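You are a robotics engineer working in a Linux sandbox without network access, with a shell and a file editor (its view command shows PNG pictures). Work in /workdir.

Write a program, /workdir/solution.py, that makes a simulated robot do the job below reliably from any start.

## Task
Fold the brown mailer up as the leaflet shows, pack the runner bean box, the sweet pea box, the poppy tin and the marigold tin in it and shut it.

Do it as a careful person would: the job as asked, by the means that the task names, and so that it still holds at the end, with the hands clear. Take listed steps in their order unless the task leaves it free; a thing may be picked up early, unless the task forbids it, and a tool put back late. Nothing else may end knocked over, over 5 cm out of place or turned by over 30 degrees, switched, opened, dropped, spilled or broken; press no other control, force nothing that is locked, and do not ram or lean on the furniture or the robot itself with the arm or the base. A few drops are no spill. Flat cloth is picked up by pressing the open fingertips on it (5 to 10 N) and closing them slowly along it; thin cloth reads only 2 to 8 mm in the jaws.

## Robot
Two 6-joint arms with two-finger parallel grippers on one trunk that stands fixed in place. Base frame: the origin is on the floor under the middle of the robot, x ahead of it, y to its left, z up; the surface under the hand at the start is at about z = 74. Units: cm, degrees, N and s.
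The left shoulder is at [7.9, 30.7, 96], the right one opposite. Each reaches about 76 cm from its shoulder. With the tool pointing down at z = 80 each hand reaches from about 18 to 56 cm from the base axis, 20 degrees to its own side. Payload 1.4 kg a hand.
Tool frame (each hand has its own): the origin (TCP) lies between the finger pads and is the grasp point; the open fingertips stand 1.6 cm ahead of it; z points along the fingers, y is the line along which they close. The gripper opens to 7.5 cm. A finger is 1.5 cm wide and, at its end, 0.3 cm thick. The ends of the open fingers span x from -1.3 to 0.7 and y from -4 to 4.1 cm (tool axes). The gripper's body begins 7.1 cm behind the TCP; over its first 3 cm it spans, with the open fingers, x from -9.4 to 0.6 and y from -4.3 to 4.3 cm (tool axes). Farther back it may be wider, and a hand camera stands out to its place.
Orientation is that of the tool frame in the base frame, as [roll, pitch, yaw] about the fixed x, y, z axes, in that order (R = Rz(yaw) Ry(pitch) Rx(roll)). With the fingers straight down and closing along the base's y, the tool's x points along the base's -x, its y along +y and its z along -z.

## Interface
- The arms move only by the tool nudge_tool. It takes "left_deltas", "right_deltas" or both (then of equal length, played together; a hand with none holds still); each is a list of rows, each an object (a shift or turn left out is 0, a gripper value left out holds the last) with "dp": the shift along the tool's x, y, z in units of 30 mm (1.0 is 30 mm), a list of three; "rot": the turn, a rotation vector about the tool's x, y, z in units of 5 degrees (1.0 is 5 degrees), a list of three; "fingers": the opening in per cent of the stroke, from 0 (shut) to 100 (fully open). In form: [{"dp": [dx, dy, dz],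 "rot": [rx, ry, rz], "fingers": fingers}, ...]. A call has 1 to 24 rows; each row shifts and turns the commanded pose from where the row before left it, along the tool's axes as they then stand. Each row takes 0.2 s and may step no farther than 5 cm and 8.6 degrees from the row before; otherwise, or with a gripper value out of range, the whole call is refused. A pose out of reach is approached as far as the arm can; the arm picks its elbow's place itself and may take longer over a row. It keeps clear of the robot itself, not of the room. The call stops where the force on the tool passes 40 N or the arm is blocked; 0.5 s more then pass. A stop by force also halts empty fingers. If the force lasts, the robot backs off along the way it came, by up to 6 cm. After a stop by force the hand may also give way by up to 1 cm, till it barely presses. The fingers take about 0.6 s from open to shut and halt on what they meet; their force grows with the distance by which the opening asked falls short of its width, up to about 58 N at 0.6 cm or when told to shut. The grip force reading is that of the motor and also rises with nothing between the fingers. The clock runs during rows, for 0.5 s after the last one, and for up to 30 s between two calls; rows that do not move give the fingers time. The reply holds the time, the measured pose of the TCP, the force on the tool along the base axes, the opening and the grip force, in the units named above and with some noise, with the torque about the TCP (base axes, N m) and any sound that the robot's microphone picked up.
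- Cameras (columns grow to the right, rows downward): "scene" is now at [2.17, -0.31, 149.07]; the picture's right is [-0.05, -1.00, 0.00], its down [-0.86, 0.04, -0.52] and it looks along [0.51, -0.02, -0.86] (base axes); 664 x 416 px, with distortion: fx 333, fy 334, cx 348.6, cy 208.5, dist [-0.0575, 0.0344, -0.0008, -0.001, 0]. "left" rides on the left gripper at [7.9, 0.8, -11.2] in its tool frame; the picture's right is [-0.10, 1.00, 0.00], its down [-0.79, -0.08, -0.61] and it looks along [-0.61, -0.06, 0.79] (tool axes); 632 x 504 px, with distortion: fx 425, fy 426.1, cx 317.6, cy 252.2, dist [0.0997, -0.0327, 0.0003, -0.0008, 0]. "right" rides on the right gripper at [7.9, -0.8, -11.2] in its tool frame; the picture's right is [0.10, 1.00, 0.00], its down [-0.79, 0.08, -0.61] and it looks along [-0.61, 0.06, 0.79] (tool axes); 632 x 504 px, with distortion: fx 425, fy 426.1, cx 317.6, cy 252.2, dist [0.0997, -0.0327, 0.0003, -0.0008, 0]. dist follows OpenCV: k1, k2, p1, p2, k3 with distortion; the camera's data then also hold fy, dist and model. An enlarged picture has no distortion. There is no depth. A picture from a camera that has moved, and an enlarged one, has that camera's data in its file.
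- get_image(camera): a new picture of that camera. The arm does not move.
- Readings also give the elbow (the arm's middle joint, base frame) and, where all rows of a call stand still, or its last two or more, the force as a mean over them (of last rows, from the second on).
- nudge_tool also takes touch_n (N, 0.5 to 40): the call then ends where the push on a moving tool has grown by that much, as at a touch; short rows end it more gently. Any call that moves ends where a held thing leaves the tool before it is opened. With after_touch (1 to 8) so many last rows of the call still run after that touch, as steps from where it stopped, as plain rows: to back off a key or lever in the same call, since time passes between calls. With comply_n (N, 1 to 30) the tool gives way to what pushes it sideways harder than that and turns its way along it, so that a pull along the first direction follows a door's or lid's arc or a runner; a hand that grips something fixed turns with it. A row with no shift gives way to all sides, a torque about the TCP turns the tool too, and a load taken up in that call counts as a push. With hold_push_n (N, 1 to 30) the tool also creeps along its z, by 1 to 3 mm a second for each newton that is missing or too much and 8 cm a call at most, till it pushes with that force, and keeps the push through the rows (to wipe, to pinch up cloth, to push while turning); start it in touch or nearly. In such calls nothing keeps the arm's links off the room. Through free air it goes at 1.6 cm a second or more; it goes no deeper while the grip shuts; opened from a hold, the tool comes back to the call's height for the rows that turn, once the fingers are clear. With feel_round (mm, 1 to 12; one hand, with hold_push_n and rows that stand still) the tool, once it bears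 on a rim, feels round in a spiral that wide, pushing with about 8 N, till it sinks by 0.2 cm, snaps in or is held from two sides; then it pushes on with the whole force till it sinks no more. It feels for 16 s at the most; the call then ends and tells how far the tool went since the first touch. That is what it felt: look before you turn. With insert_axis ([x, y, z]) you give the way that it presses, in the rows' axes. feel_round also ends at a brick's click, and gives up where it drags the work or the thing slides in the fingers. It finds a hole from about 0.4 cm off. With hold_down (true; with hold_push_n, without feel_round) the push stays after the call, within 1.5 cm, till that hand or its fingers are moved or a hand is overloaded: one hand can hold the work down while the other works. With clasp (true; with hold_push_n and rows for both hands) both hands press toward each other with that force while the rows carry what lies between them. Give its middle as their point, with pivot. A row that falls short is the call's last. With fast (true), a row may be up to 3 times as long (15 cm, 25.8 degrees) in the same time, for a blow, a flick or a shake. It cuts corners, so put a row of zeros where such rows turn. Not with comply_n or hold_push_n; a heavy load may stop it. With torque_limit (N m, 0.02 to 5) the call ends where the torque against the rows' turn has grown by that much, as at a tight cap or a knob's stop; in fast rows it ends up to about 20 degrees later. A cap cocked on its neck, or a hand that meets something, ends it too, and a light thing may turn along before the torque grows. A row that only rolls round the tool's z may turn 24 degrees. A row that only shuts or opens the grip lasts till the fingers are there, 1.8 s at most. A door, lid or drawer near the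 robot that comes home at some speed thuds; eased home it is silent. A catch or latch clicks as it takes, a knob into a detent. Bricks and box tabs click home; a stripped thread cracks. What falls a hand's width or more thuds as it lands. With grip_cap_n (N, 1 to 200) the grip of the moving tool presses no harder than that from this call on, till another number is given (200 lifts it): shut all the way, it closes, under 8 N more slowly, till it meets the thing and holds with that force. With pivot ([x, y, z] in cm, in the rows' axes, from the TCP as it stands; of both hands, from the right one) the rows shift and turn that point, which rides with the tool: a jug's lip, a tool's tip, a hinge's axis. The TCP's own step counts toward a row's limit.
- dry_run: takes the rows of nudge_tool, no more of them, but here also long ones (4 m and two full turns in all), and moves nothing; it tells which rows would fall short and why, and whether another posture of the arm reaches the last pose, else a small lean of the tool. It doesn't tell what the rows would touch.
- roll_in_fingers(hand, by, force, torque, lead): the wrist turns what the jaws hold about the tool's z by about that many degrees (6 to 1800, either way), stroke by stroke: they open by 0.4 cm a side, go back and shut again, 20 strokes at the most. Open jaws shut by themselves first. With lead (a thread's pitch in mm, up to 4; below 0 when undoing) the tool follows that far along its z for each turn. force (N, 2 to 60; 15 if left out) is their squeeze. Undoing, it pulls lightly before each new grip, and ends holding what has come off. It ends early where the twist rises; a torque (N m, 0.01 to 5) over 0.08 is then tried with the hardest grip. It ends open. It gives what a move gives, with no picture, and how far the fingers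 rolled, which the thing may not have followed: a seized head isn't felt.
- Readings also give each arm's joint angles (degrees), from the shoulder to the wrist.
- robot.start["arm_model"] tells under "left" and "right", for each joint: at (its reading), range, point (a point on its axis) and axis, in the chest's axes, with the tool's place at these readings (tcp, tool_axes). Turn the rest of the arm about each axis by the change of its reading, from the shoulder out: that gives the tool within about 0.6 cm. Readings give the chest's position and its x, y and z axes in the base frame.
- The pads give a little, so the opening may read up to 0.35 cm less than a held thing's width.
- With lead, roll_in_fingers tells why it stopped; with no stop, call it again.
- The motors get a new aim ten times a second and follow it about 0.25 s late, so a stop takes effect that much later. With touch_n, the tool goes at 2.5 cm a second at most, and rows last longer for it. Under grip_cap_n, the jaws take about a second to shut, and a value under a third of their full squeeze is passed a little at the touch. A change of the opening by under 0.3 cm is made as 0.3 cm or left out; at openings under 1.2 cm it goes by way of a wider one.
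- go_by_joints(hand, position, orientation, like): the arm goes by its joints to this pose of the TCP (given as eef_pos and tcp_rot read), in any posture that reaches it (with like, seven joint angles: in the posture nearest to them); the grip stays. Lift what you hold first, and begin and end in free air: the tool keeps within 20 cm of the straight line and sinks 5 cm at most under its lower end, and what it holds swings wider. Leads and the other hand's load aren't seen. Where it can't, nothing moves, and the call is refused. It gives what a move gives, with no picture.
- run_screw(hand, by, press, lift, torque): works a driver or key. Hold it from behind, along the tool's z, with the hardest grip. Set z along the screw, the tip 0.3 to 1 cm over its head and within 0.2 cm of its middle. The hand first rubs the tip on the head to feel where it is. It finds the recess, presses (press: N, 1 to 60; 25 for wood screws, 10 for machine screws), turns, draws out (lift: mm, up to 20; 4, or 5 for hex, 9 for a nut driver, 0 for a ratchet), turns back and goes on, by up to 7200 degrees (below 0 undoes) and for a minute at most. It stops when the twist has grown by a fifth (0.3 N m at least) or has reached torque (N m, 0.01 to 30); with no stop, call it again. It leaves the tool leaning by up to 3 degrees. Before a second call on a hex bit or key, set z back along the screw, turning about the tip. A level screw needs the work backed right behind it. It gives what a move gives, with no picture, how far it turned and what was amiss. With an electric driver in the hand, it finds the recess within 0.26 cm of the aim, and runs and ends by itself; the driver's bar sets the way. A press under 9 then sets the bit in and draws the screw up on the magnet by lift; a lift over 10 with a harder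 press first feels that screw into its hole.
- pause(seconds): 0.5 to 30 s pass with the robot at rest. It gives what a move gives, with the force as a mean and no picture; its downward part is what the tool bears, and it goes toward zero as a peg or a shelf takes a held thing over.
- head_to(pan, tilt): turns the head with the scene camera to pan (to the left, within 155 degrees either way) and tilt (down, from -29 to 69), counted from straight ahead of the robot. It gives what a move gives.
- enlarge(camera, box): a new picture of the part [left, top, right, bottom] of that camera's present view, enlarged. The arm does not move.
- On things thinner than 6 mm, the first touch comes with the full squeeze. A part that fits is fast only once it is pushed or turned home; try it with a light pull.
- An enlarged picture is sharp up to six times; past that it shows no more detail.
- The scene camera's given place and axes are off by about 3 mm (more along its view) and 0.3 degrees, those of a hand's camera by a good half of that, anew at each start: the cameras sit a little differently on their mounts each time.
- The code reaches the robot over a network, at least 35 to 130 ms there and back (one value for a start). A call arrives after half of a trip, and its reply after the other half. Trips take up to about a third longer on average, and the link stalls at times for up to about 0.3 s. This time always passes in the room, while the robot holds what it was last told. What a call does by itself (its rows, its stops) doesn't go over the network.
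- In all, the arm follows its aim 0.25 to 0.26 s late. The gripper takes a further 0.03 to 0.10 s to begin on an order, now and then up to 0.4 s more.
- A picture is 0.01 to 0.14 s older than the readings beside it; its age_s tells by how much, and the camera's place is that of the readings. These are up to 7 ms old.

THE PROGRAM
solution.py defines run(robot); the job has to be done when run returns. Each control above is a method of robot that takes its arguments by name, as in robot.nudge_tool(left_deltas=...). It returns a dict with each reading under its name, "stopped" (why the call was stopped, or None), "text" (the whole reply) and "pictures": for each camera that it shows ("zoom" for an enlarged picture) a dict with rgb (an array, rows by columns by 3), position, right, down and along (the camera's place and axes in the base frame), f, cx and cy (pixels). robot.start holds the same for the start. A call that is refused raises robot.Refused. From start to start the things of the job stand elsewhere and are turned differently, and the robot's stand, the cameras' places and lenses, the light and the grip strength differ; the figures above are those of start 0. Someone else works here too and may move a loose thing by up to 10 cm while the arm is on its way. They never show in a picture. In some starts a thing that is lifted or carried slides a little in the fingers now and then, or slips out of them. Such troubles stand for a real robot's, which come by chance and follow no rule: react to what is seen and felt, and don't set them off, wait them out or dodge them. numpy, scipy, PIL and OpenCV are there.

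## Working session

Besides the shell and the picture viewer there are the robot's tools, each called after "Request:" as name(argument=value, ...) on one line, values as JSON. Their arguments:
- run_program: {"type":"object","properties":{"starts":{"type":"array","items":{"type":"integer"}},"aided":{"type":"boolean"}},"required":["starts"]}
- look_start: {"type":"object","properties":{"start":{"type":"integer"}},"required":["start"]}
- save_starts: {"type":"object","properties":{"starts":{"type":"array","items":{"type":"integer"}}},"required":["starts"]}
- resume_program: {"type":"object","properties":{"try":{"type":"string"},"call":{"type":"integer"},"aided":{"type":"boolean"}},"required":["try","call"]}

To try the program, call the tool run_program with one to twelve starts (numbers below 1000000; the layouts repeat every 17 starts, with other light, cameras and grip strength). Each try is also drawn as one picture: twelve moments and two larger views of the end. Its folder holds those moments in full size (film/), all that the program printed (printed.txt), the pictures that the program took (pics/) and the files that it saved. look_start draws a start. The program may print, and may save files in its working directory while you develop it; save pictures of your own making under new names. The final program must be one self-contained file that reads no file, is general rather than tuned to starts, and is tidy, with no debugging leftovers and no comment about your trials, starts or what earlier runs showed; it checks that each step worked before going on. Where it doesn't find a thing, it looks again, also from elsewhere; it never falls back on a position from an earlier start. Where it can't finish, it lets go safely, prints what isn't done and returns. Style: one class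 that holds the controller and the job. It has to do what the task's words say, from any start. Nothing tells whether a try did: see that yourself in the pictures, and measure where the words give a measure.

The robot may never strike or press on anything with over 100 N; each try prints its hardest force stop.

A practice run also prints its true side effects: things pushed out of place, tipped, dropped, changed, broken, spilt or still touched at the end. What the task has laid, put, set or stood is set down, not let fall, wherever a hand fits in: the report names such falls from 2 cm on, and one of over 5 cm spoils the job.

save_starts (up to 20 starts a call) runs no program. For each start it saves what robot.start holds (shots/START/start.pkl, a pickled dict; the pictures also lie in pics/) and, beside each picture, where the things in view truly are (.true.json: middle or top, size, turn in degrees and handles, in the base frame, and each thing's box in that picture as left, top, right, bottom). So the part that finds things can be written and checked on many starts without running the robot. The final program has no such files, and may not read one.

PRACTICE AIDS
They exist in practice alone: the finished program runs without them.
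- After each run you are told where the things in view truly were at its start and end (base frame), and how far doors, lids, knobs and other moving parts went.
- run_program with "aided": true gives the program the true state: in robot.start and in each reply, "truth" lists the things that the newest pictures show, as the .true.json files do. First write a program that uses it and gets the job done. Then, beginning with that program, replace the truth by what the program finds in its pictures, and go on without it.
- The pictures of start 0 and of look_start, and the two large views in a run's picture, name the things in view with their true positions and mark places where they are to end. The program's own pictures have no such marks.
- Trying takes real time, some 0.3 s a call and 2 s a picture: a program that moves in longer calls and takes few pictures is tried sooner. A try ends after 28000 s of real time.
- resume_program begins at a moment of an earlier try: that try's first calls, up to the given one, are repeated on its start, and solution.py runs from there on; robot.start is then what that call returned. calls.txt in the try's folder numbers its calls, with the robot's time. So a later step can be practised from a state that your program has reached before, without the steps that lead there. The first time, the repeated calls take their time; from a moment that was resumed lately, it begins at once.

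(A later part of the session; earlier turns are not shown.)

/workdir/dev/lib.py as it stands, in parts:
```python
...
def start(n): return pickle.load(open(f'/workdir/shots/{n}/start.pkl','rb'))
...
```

```bash
cd /workdir && a=$(grep -n "def find_edges" solution.py | cut -d: -f1); b=$(grep -n "Seeing the table and the packs" solution.py | cut -d: -f1); sed -n "$((a+18)),${b}p" solution.py
```

```text
        offset = steps[best] + np.clip(0.25 * (a - c) / np.minimum(a - 2 * b + c, -1e-6), -0.5, 0.5)
        good = (score.max(1) > 6) & in_view(picture, pixels, 6)
        return good, pixels + offset[:, None] * across, across

    def fit_view(self, picture, origin, axes):
        """The camera's pose if the blank lies at the given one, and that pose's weight matrix."""
        card, table, _ = self.colours(picture)
        layers = cv2.GaussianBlur(picture["rgb"][..., 0].astype(np.float32), (0, 0), 0.7), card, table
        rough, rough_axes = self.match_blank(picture, origin, axes, 4, range(-8, 9, 2), 3)
        position, view = camera_pose(picture)
        position = origin + axes @ rough_axes.T @ (position - rough)
        view = axes @ rough_axes.T @ view
        points, normals = map(np.vstack, zip(*[along_edges(p) for p in [OUTLINE] + SLOTS]))
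        points, normals = origin + CARD * Z + points @ axes[:, :2].T, normals @ axes[:, :2].T

        def camera(x):
            return posed(picture, position + x[:3], turn(x[3:]) @ view)

        x = np.zeros(6)
        for reach in (25, 14, 7, 3, 2):
            good, edges, across = self.find_edges(camera(x), layers, points, normals, reach)
            if good.sum() < 60:
                return None
            fit = least_squares(
                lambda x: np.r_[np.sum((project(camera(x), points[good]) - edges[good])
                                       * across[good], axis=1), 0.1 * x],
                x, loss="cauchy", f_scale=max(reach / 5, 0.5))
            x = fit.x
        if np.mean(np.abs(fit.fun[:-6]) < 1) < 0.85:
            return None
        return camera_pose(camera(x)), fit.jac.T @ fit.jac

    def find_blank(self):
        """Locate the flat blank from the head; its known size also trues that camera."""
        for _ in range(3):
            origin, axes = self.match_blank(self.scene(), vec(36, 0, TABLE), np.eye(3), 32,
                                            range(0, 360, 6), 1)
            picture = self.scene(origin + OUTLINE @ axes[:, :2].T, 2)
            origin, axes = self.match_blank(picture, origin, axes, 3, range(-6, 7), 3)
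            fitted = self.fit_view(picture, origin, axes)
            if fitted is None:
                continue
            (position, view), _ = fitted
            given, given_view = camera_pose(picture)
            twist = turn(Z, turn_of(given_view @ view.T)[2])
            self.axes = twist @ axes
            self.origin = np.r_[(given + twist @ (origin - position))[:2], TABLE]
            if not self.scene_fix[0].any():
                self.scene_fix = (position - given)[2] * Z, twist @ view @ given_view.T
            self.seen = self.state()
            return
        raise Unfinished("the flat mailer was not found")

    # ----- Seeing the mailer as it is folded -----

    def state(self, **changes):
        return State(self.origin, self.axes, {**self.angles, **changes})

    def evidence(self, picture):
        """For each pixel: above 0 where it speaks for card, below 0 where it speaks against it."""
        def covered(polygon):
            rim = along_edges(polygon, 0.5)[0]
            pixels = project(picture, np.c_[rim, np.full(len(rim), TABLE)])
            mask = np.zeros(picture["rgb"].shape[:2], np.uint8)
            return cv2.fillConvexPoly(mask, cv2.convexHull(pixels.astype(np.int32)), 1)

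        (card, table, _), leaflet = self.colours(picture), covered(self.leaflet)
        against = np.where(table | leaflet, -1, -0.3)
        return (np.where(card, 1 - 0.7 * leaflet, against) * covered(self.top)).astype(np.float32)

    def refine(self, likeness, guess, expected, sizes):
        """The best state near a guess, and its score. A panel whose expected angles differ may be at any."""
        loose = np.ptp(expected, axis=0) > 10
        least, most = np.transpose([(-9, 9), (-9, 9), (-30, 30)] + [FOLD_RANGE[name.split()[-1]] for name in PANELS])
        u, v, yaw, *rest = np.eye(len(least))
        bend = dict(zip(PANELS, rest))
        for hand in self.locked:
            for name in locked_side(hand):
                bend[name] *= 0
        bend["floor"] *= guess.angles["floor"] > 0
        ways = [0.1 * u, 0.1 * v, 0.4 * yaw, 0.4 * yaw + 0.1 * u, *bend.values(), bend["floor"] + bend["back"],
                bend["back"] - 1.5 * bend["lid"], bend["lid"] - 3 * bend["flap"],
                0.1 * v - 0.5 * bend["back"] + bend["front"],
                *(bend[hand + " outer"] - 2 * bend[hand + " top"] for hand in HANDS)]

        def state(x):
            return State(guess.origin + guess.axes[:, :2] @ x[:2], guess.axes @ turn(Z, x[2]),
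                         dict(zip(PANELS, x[3:])))

        def rated(x):
            x = np.clip(x, least, most)
            doubt = np.hypot(3, np.abs(x[3:] - expected).min(0) / 3) - 3
            return likeness(state(x)) - np.where(loose, np.minimum(doubt, 2), doubt).sum(), x

        def along(way, steps):
            tried = [rated(best[1] + step * way) for step in steps if way.any()]
            return max([best] + tried, key=lambda found: found[0])

        best = rated(np.r_[0.0, 0, 0, [guess.angles[name] for name in PANELS]])
        for way in (v, u, 3 * yaw, v, u) if sizes[0] > 4 else ():
            best = along(way, np.arange(-3.2, 3.3, 0.4))
        for size in sizes:
            for _ in range(5):
                before = best
                for way in ways:
                    best = along(way, (-size, size))
                if best is before:
                    break
                best = along(best[1] - before[1], (0.5, 1, 2))
            for way, free in zip(rest, loose) if size in (8, 2, 1) else ():
                best = along(way, np.arange(-28 + size, 125, 4) - best[1] @ way if free else (-6, -4, 4, 6))
        return best[0], state(best[1])

    def look(self, *outcomes):
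        """Find the mailer's pose and angles: as believed, as last seen, or with one of these outcomes."""
        self.park()
        guesses = [self.state(), self.seen] + [self.state(**outcome) for outcome in outcomes]
        expected = np.array([[guess.angles[name] for name in PANELS] for guess in guesses])
        points = np.vstack([placed(panel_poses(guess), CORNERS) for guess in guesses])
        rng = np.random.default_rng(0)
        for margin, head in ((2.5, None), (10, None), (20, None), (10, HEAD_VIEWS[1]), (10, HEAD_VIEWS[2])):
            if head:
                self.robot.head_to(**head)
                self.scene()
            picture = self.scene(points, margin)
            evidence = self.evidence(picture)
            score = likeness(picture, evidence)
            if margin > 5:
                strays = [State(origin + np.r_[rng.normal(0, margin / 2, 2), 0],
                                axes @ turn(Z, rng.normal(0, 2 * margin)), angles)
                          for origin, axes, angles in guesses for _ in range(500)]
                guesses = guesses + sorted(strays, key=score)[-4:]
            fits = guesses
            for sizes, keep in (((8, 4), 2), ((2, 1, 0.5), 1)):
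                rated = sorted((self.refine(score, fit, expected, sizes) for fit in fits), key=lambda fit: -fit[0])
                fits = [fit for _, fit in rated[:keep]]
            found = fits[0]
            shape = silhouette(picture, panel_poses(found))
            left_out = cv2.erode(np.uint8((evidence > 0.9) & (shape == 0)), np.ones((5, 5)))
            bare = cv2.erode(np.uint8(self.colours(picture)[1] & (shape == 1)), np.ones((5, 5)))
            misfit = (left_out.sum() + bare.sum() + 1) / (np.sum(shape * (evidence > 0)) + 1)
            if misfit < 0.02:
                self.origin, self.axes, self.angles = found
                self.seen = self.state()
                return
        raise Unfinished("the mailer was lost from sight")

    # ----- Calibrating the arms on the blank -----

    def is_free(self, hand, tip, axes, guess=None, floor=TABLE + 4):
        """Joint angles if the pose is in easy reach and clear of the table and the robot's stand."""
        tcp = tip - axes @ TIP
        camera, heel = tcp + axes @ (9, 0, -11), tcp + axes @ (-9, 0, -7)
        if min(camera[2], heel[2]) < floor + 2 or min(camera[0], heel[0]) < 23:
            return None
        angles, margin = self.inverse(hand, tcp, axes, guess)
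        return angles if margin > 7 else None

    def calibration_poses(self, hand, count):
        """Varied poses from which the hand's camera sees much of the blank's outline."""
        rng = np.random.default_rng(0)
        outline = self.origin + along_edges(OUTLINE, 1.0)[0] @ self.axes[:, :2].T
        poses = []
        for _ in range(3000):
            tip = vec(rng.uniform(30, 46), -SIDE[hand] * rng.uniform(-4, 26), rng.uniform(81, 87))
            axes = turn(np.r_[rng.uniform(-38, 38, 2), 0]) @ turn(Z, rng.uniform(-90, 90)) @ DOWN
            camera = posed(self.lens[hand], *self.true_camera(hand, tip - axes @ TIP, axes))
            pixels = project(camera, outline)
            pixels = pixels[in_view(camera, pixels, 10) & (pixels[:, 1] < 300)]
            if len(pixels) > 55 and np.sqrt(np.linalg.eigvalsh(np.cov(pixels.T))[0]) > 55:
                angles = self.is_free(hand, tip, axes)
                if angles is not None and np.all(np.abs(angles[3:] - (15, 90, 0)) < (60, 55, 85)):
                    poses.append((angles, tip, axes))
            if len(poses) == 60:
                break
        chosen = poses[:1]
        while len(chosen) < min(count, len(poses)):
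            chosen.append(max(poses, key=lambda p: min(np.linalg.norm(p[0] - c[0]) for c in chosen)))
        return [pose[1:] for pose in sorted(chosen, key=lambda p: p[0][5])]

    def fit_errors(self, hand, views):
        """Fit the arm's errors to views (joint angles, camera pose, weight). Gives the worst miss."""
        terms = []
        for angles, (position, view), weight in views:
            lever = np.eye(6)
            lever[:3, 3:] = np.radians(np.cross(np.eye(3), 16 * view[:, 2]).T)
            spread = lever @ np.linalg.inv(weight) @ lever.T + np.diag([0.05] * 3 + [0.1] * 3) ** 2
            terms.append((angles, self.gravity_torques(hand, angles), position, view, lever,
                          np.linalg.inv(np.linalg.cholesky(spread))))

        def misses(errors):
            out = [(errors - ERROR_MEAN) / ERROR_SPREAD]
            for angles, torques, position, view, lever, whiten in terms:
                pose = self.true_pose(hand, angles, errors, torques)
                at, axes = self.true_camera(hand, *pose, errors)
                spin = np.degrees(cv2.Rodrigues(axes @ view.T)[0].ravel())
                out.append(whiten @ lever @ np.r_[at - position, spin])
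            return np.concatenate(out)

        fit = least_squares(misses, self.errors[hand], x_scale=10 * ERROR_SPREAD, max_nfev=8)
        self.errors[hand] = fit.x
        self.aim[hand] = Waypoint(*self.tip(hand, self.command[hand]))
        return np.linalg.norm(fit.fun[len(ERROR_MEAN):].reshape(-1, 6), axis=1).max()

    def calibrate(self, hand):
        """Learn where the hand truly is, from its camera's views of the blank."""
        for count in (8, 10, 12):
            views = []
            for tip, axes in self.calibration_poses(hand, count):
                self.move({hand: [(tip, axes, 0), (tip, axes)]})
                if fitted := self.fit_view(self.hand_view(hand), self.origin, self.axes):
                    views.append((self.joints(hand), *fitted))
            self.park()
            before = self.origin
            self.find_blank()
            unmoved = np.linalg.norm(self.origin - before) < 0.15
            if unmoved and len(views) >= 6 and self.fit_errors(hand, views) < 7:
                return
        raise Unfinished(f"the {hand} hand's camera did not make out the mailer")


    # ----- Seeing the table and the packs -----
```

```bash
cd /workdir && a=$(grep -n "the packs could not be laid aside" solution.py | cut -d: -f1); b=$(grep -n "Folding: the front and back walls" solution.py | cut -d: -f1); sed -n "$((a+1)),${b}p" solution.py; a=$(grep -n "def fold_ears" solution.py | cut -d: -f1); b=$(grep -n "# ----- Packing" solution.py | cut -d: -f1); sed -n "$((a+18)),${b}p" solution.py; tail -8 solution.py; grep -n -E "self\.(log|st|sl|dev_|trace|snap|save|truth)|open\(|pickle" solution.py
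```

```text
    # ----- Sliding the flat blank into place -----

    def room_for(self, origin, axes):
        """How far the flat blank, lying so, is from the leaflet, the packs and the table's edge."""
        outline = origin + along_edges(OUTLINE, 1.0)[0] @ axes[:, :2].T
        return min(-depth_in(self.leaflet, outline).max(), self.off_packs(outline),
                   depth_in(self.top, origin + axes @ HUB) - 7)

    def sideways_place(self):
        """Where the hub is to be while the lid points to one side."""
        x = min(max(39, self.top[:, 0].min() + 14.5), self.leaflet[:, 0].min() - 24.5)
        return vec(x, self.middle, TABLE)

    def out_of_place(self, origin, axes):
        return (np.linalg.norm(origin + axes @ HUB - self.sideways_place())
                + abs(wrap(turn_of(axes)[2], 180)) / 5)

    def in_notches(self, notches, origin, axes, out=0.0):
        """Each hand's waypoint on the table, in its notch or so far out of it."""
        across = axes @ unit(notches[0][0] - notches[1][0])
        points = {}
        for hand, (place, way) in zip(HANDS, notches):
            foot = origin + axes @ (place + out * way)
            if across[1] < 0.3 or depth_in(self.top, foot) < 1.5:
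                return None
            for lean in (0, 15, -15, 28, -28, 40):
                tool = turn(across, -lean) @ frame(-Z, np.cross(Z, across))
                corner = tool @ (0.75 * np.sign(lean), 0, 0)
                if self.reach(hand, foot - corner, tool) is not None:
                    points[hand] = Waypoint(foot - corner, tool, 0, 3 * SIDE[hand] * across - 4 * Z)
                    break
            else:
                return None
        return points

    def plan_slide(self, shunned):
        """The pair of notches, and the poses on the way, that bring the blank nearest its place."""
        hub, yaw = self.origin + self.axes @ HUB, turn_of(self.axes)[2]
        room = min(self.room_for(self.origin, self.axes) - 0.2, 1.5)
        pairs = [(k, (a, b)) for k, (a, b) in enumerate(permutations(NOTCHES, 2))
                 if min(a[1] @ unit(a[0] - b[0]), b[1] @ unit(b[0] - a[0])) > 0.68
                 and np.linalg.norm(a[0] - b[0]) > 20 and self.in_notches((a, b), self.origin, self.axes, 2.2)]
        plans = []
        for spin, ahead in product((wrap(-yaw), wrap(180 - yaw), 0), (0, -5, 5)):
            poses = []
            for part in np.linspace(0, 1, 9):
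                axes = turn(Z, yaw + part * spin)
                origin = hub + part * (self.sideways_place() + ahead * X - hub) - axes @ HUB
                if abs(spin) > 125 or self.room_for(origin, axes) < room:
                    break
                poses.append((origin, axes))
            for k, notches in pairs:
                way, lean = [], 0
                for pose in poses:
                    if not (points := self.in_notches(notches, *pose)):
                        break
                    way.append(points)
                    lean = max(lean, *(1 + point.axes[2, 2] for point in points.values()))
                    plans.append((self.out_of_place(*pose) + 8 * lean + 5 * shunned.count(k), k, notches, way[:]))
        return min((plan for plan in plans if len(plan[3]) > 1), key=lambda plan: plan[0], default=None)

    def place_blank(self):
        """Slide the blank between two fingertips until it lies in front with the lid to one side."""
        shunned = []
        for slides in range(9):
            before = self.out_of_place(self.origin, self.axes)
            if before < 3.5 + 0.35 * slides and self.room_for(self.origin, self.axes) > 0.7:
                return
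            if not (plan := self.plan_slide(shunned)):
                break
            _, k, notches, way = plan
            start = self.in_notches(notches, self.origin, self.axes, 2.2)
            if self.move({hand: self.way_to(hand, point.tip + 7 * Z, point.axes, 0)
                          + [(point.tip + Z, None), point._replace(push=-4 * Z)] for hand, point in start.items()}):
                self.move({hand: [points[hand] for points in way] for hand in HANDS}, step=1.3, swing=5)
            self.move({hand: [(self.aim[hand].tip + 1.5 * Z, None)] for hand in HANDS}, step=0.5)
            self.park()
            self.find_blank()
            if self.out_of_place(self.origin, self.axes) > before - 2:
                shunned.append(k)
        raise Unfinished("the flat mailer could not be slid into place")

    # ----- Folding: the front and back walls -----
            def behind(angle, press=0.0, u=13.8):
                axes = self.tool(-side * np.interp(angle, stages, out), np.interp(angle, stages, back),
                                 (side * np.interp(angle, stages, aside), -1))
                return self.on(name, side * u, v, {name: angle}, axes, 0, press)

            first = behind(start, u=outside)
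            self.go({hand: self.way_to(hand, first.tip + clear + 8 * Z, first.axes, 0)
                     + [(first.tip + clear, None), (behind(start).tip + clear, None)]})
            self.angles[name] = 45
            self.go({hand: [behind(a, np.clip(a / 10, 0, 2.3)) for a in (start, 25, 50, 75, 100, 120, 140, most)
                            if a >= start]}, step=1.5)
            if side * self.lag(hand) @ self.axes[:, 0] < 1.5:
                self.angles[name] = 95
                self.robot.pause(seconds=14)
            self.go({hand: [behind(a) for a in (135, 115, 95, 65)]}, step=1)
            self.go({hand: [(self.at(side * 16, np.sign(v) * 3, 7), None)]})
        self.unpin(other)

    def square_walls(self, hand):
        """Nudge the back and front walls upright, from where folding the ears has left them."""
        side = SIDE[hand]

        def back(angle, press=0.0, u=8.3):
            return self.on("back", side * u, 9.4, {"back": angle}, self.tool(-66 * side, 18), 0, press, off=1.1)

        def front(angle, press=0.0):
            return self.on("front", side * 4, -9.6, {"front": angle}, self.tool(-25 * side, 18, (side, -1)), 0, press)

        wide = 1.2 * self.axes[:, 1]
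        self.go({hand: self.way_to(hand, self.at(side * 19, 3, 7), back(0).axes, 0)
                 + [(back(50, u=16).tip + wide, None), (back(50).tip + wide, None)]})
        self.go({hand: [back(70), back(92, 3.5)]}, step=1)
        self.go({hand: [back(90), back(70)]}, step=0.5)
        self.go({hand: [back(65, u=16), (self.at(side * 17, -4, 9), front(0).axes), (front(45).tip + 7 * Z, None),
                        front(45)]})
        self.go({hand: [front(70), front(91, 2)]}, step=1)
        self.go({hand: [front(70)]}, step=0.6)
        self.go({hand: [(front(55).tip + 8 * Z, None)]})
        self.angles.update(front=85, back=85)

    def bend(self, hand):
        """How far a side's inner wall is bent from its outer wall."""
        return self.angles[hand + " top"] + self.angles[hand + " inner"]

    def on_inner(self, hand, outer, bend, u, *more, **named):
        """A waypoint on a side's inner wall, with the outer wall up and the two bent so far."""
        angles = {f"{hand} outer": outer, f"{hand} top": bend / 2, f"{hand} inner": bend / 2}
        return self.on(f"{hand} inner", SIDE[hand] * u, 0, angles, *more, **named)

    def curl_side(self, hand):
        """Bend the end of a side's flat strip up a little, and slide the shut fingers under it."""
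        side = SIDE[hand]

        def edge(bend, beyond=0.0, lift=0.0, shove=0.0):
            point = self.on_inner(hand, 0, bend, 22.1 + beyond, self.tool(-12 * side, 3), 2.8, lift, shove, off=0.14)
            return self.by_pad(point, side * self.axes[:, 0])

        self.go({hand: self.way_to(hand, *edge(50, 4)[:3])})
        self.lift_edge(hand, edge, (5, 12, 25, 40, 54, 66), 8)
        self.go({hand: [(self.at(side * 25, 0, 6), None), (self.at(side * 25, 0, 6), self.tool(-54 * side, 10), 0),
                        (self.at(side * 23.6, 0, 0.75), None)]})
        self.go({hand: [(self.at(side * 21.3, 0, 0.75), None), (self.at(side * 20.1, 0, 1.1), None)]}, step=0.8)

    def roll_side(self, hand):
        """Stand a side's outer wall up against the ears, and turn its inner wall in over them."""
        side, outer, bend = SIDE[hand], self.angles[hand + " outer"], max(self.bend(hand), 35)

        def behind(outer, bend, lean, opening, press=0.0, u=19.8, off=0.2):
            point = self.on_inner(hand, outer, bend, u, self.tool(-side * lean, 22), opening, press, off=off)
            return self.by_pad(point, -side * self.axes[:, 0])

        rise = [(a, bend, lean, opening) for a, lean, opening in (
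            (0, 48, 0), (15, 45, 1.5), (40, 38, 5), (65, 33, 7.5), (90, 30, 7.5)) if a > outer - 15]
        if outer < 15:
            self.curl_side(hand)
        else:
            self.go({hand: self.way_to(hand, *behind(outer, bend, *rise[0][2:], off=2.5)[:3])})
        self.go({hand: [behind(*stage, 2) for stage in rise]}, step=0.8)
        self.go({OTHER[hand]: [self.aim[OTHER[hand]]._replace(push=-13 * Z)],
                 hand: [behind(90, *stage) for stage in (
                     (60, 30, 7.5, 4), (90, 22, 7.5, 3.5, 20.3), (115, 14, 7, 3.5, 20.6)) if stage[0] > bend - 25]},
                step=1)

    def gather_side(self, hand):
        """Come astride a side that has sprung back curled, stand it up and turn its inner wall down."""
        side, name = SIDE[hand], hand + " outer"

        def astride(outer, lean, opening, press=0.0, off=0.2):
            point = self.on(name, side * 15, 0, {name: outer}, self.tool(-side * lean, 22), opening, press, off=off)
            return self.by_pad(point, side * self.axes[:, 0])

        first = astride(self.angles[name], 42, 7.5, off=0.6)
        self.go({hand: self.way_to(hand, first.tip - 5 * first.axes[:, 2], first.axes, 7.5) + [first]})
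        for stage in ((70, 38, 7.5, 2), (90, 35, 7.5, 3.5), (90, 30, 4.4, 3.5), (90, 12, 4.4, 3.5), (90, 0, 4.4, 3)):
            self.go({hand: [astride(*stage)]}, step=0.8)

    def seat_tabs(self, hand):
        """A hard pinch brings a side's tabs over their slots, and under a light one they can be pushed in.

        The gripper often sticks between the two, so its force is checked.
        """
        pinch = Waypoint(self.at(SIDE[hand] * 9.6, 0, 2.1), self.tool(0, 22), 0)
        for _ in range(14):
            self.move({hand: [pinch._replace(opening=1.7)] * 2}, step=0.5)
            for cap in (200, 5):
                self.move({hand: [pinch] * 3}, grip_cap_n=cap)
            if not 0.6 < self.gap(hand) < 1.6:
                raise Interrupted("the side wall is not between the fingers")
            for down in (9, 14, 19, 23) if self.reply[hand + "_gripper_force"] < 16 else ():
                if self.clicks < 2 and self.tip(hand)[0][2] > TABLE + 0.8:
                    self.move({hand: [pinch._replace(push=-down * Z)]})
            if self.clicks >= 2:
                break
        self.go({hand: [pinch, pinch._replace(opening=3), pinch._replace(opening=3)]}, grip_cap_n=200)

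    def lock_side(self, hand):
        """Roll a side's wall over, pinch it flat and push its two tabs home in the floor."""
        self.face_robot()
        side, other, upright = SIDE[hand], OTHER[hand], self.tool(0, 22)
        self.pin_floor(other, side, 22)
        if self.angles[hand + " outer"] > 80:
            self.go({hand: self.way_to(hand, self.at(side * 8, -3, 10), upright, 7)
                     + [(self.at(side * 8, 0, 2.8), upright)]})
        else:
            if not self.locked and min(self.angles["front"], self.angles["back"]) < 82:
                self.square_walls(hand)
            (self.gather_side if self.angles[hand + " outer"] > 30 and self.bend(hand) > 70 else self.roll_side)(hand)
        self.angles.update({f"{hand} {part}": angle for part, angle in LOCKED_SIDE.items()})
        inward = -2 * side * self.axes[:, 0]
        for gap, w, down in ((4.6, 2.8, 2), (3.2, 1.6, 4), (2.3, 1.1, 4)):
            self.go({hand: [(self.at(side * (10.2 - gap / 2), 0, w), upright, gap, inward - down * Z)]}, step=0.6)
        # From here on the other hand only keeps the mailer from being lifted.
        self.move({other: [(self.aim[other].tip + 0.7 * Z, None)]})
        self.seat_tabs(hand)
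        self.go({hand: [(self.at(side * 9.5, -3, 10), None)]})
        self.unpin(other)

    def press_side(self, hand):
        """Press a rolled side wall right down on its tabs."""
        side = SIDE[hand]
        top = Waypoint(self.at(side * 9.7, 0, 6.1), self.tool(-8 * side, 20, (side, 0)), 0)
        if self.move({hand: self.way_to(hand, top.tip + 3 * Z, top.axes, 0) + [top]}):
            self.move({hand: [top._replace(push=-down * Z) for down in (12, 22, 22, 22, 0)]})
        self.move({hand: [(self.aim[hand].tip + 4 * Z, None)]})
        self.look()

    # ----- Packing -----
                    self.let_go()
                    self.park()
                return
        print("The mailer is folded, packed and shut.")


def run(robot):
    MailerJob(robot).work()
802:            self.seen = self.state()
869:        guesses = [self.state(), self.seen] + [self.state(**outcome) for outcome in outcomes]
896:                self.seen = self.state()
1666:            u, axes = min((3.3 * SIDE[hand], -3.3 * SIDE[hand]), key=self.stack_height), self.axes @ turn(Z, 90)
1667:            point = Waypoint(self.at(u, 0.3, self.stack_height(u)) + axes @ grasp.tip, axes @ grasp.axes)
1692:                    self.packed[name] = u, self.stack_height(u) + kind.size[2]
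1896:        self.seen = self.state()
1921:        steps = self.steps()
```

```bash
cd /workdir && python3 - <<'E'
s=open('src/c_vision.py').read().rstrip('\n')+'\n'; open('src/c_vision.py','w').write(s)
E
python3 dev/final.py; python3 - <<'E'
import re
s=open('/workdir/solution.py').read()
print([s[:m.start()].count('\n')+1 for m in re.finditer(r'\n\n\n {4}',s)])
E
cp solution.py bak/final_112.py; rm -rf bak/src_112; cp -r src bak/src_112; md5sum solution.py
```

```text
unused globals/methods ['run']
unused attrs set() unknown attrs set()
1934 lines; long: []
[]
10049ac26598eef3e6e6738722879cc7  solution.py
```

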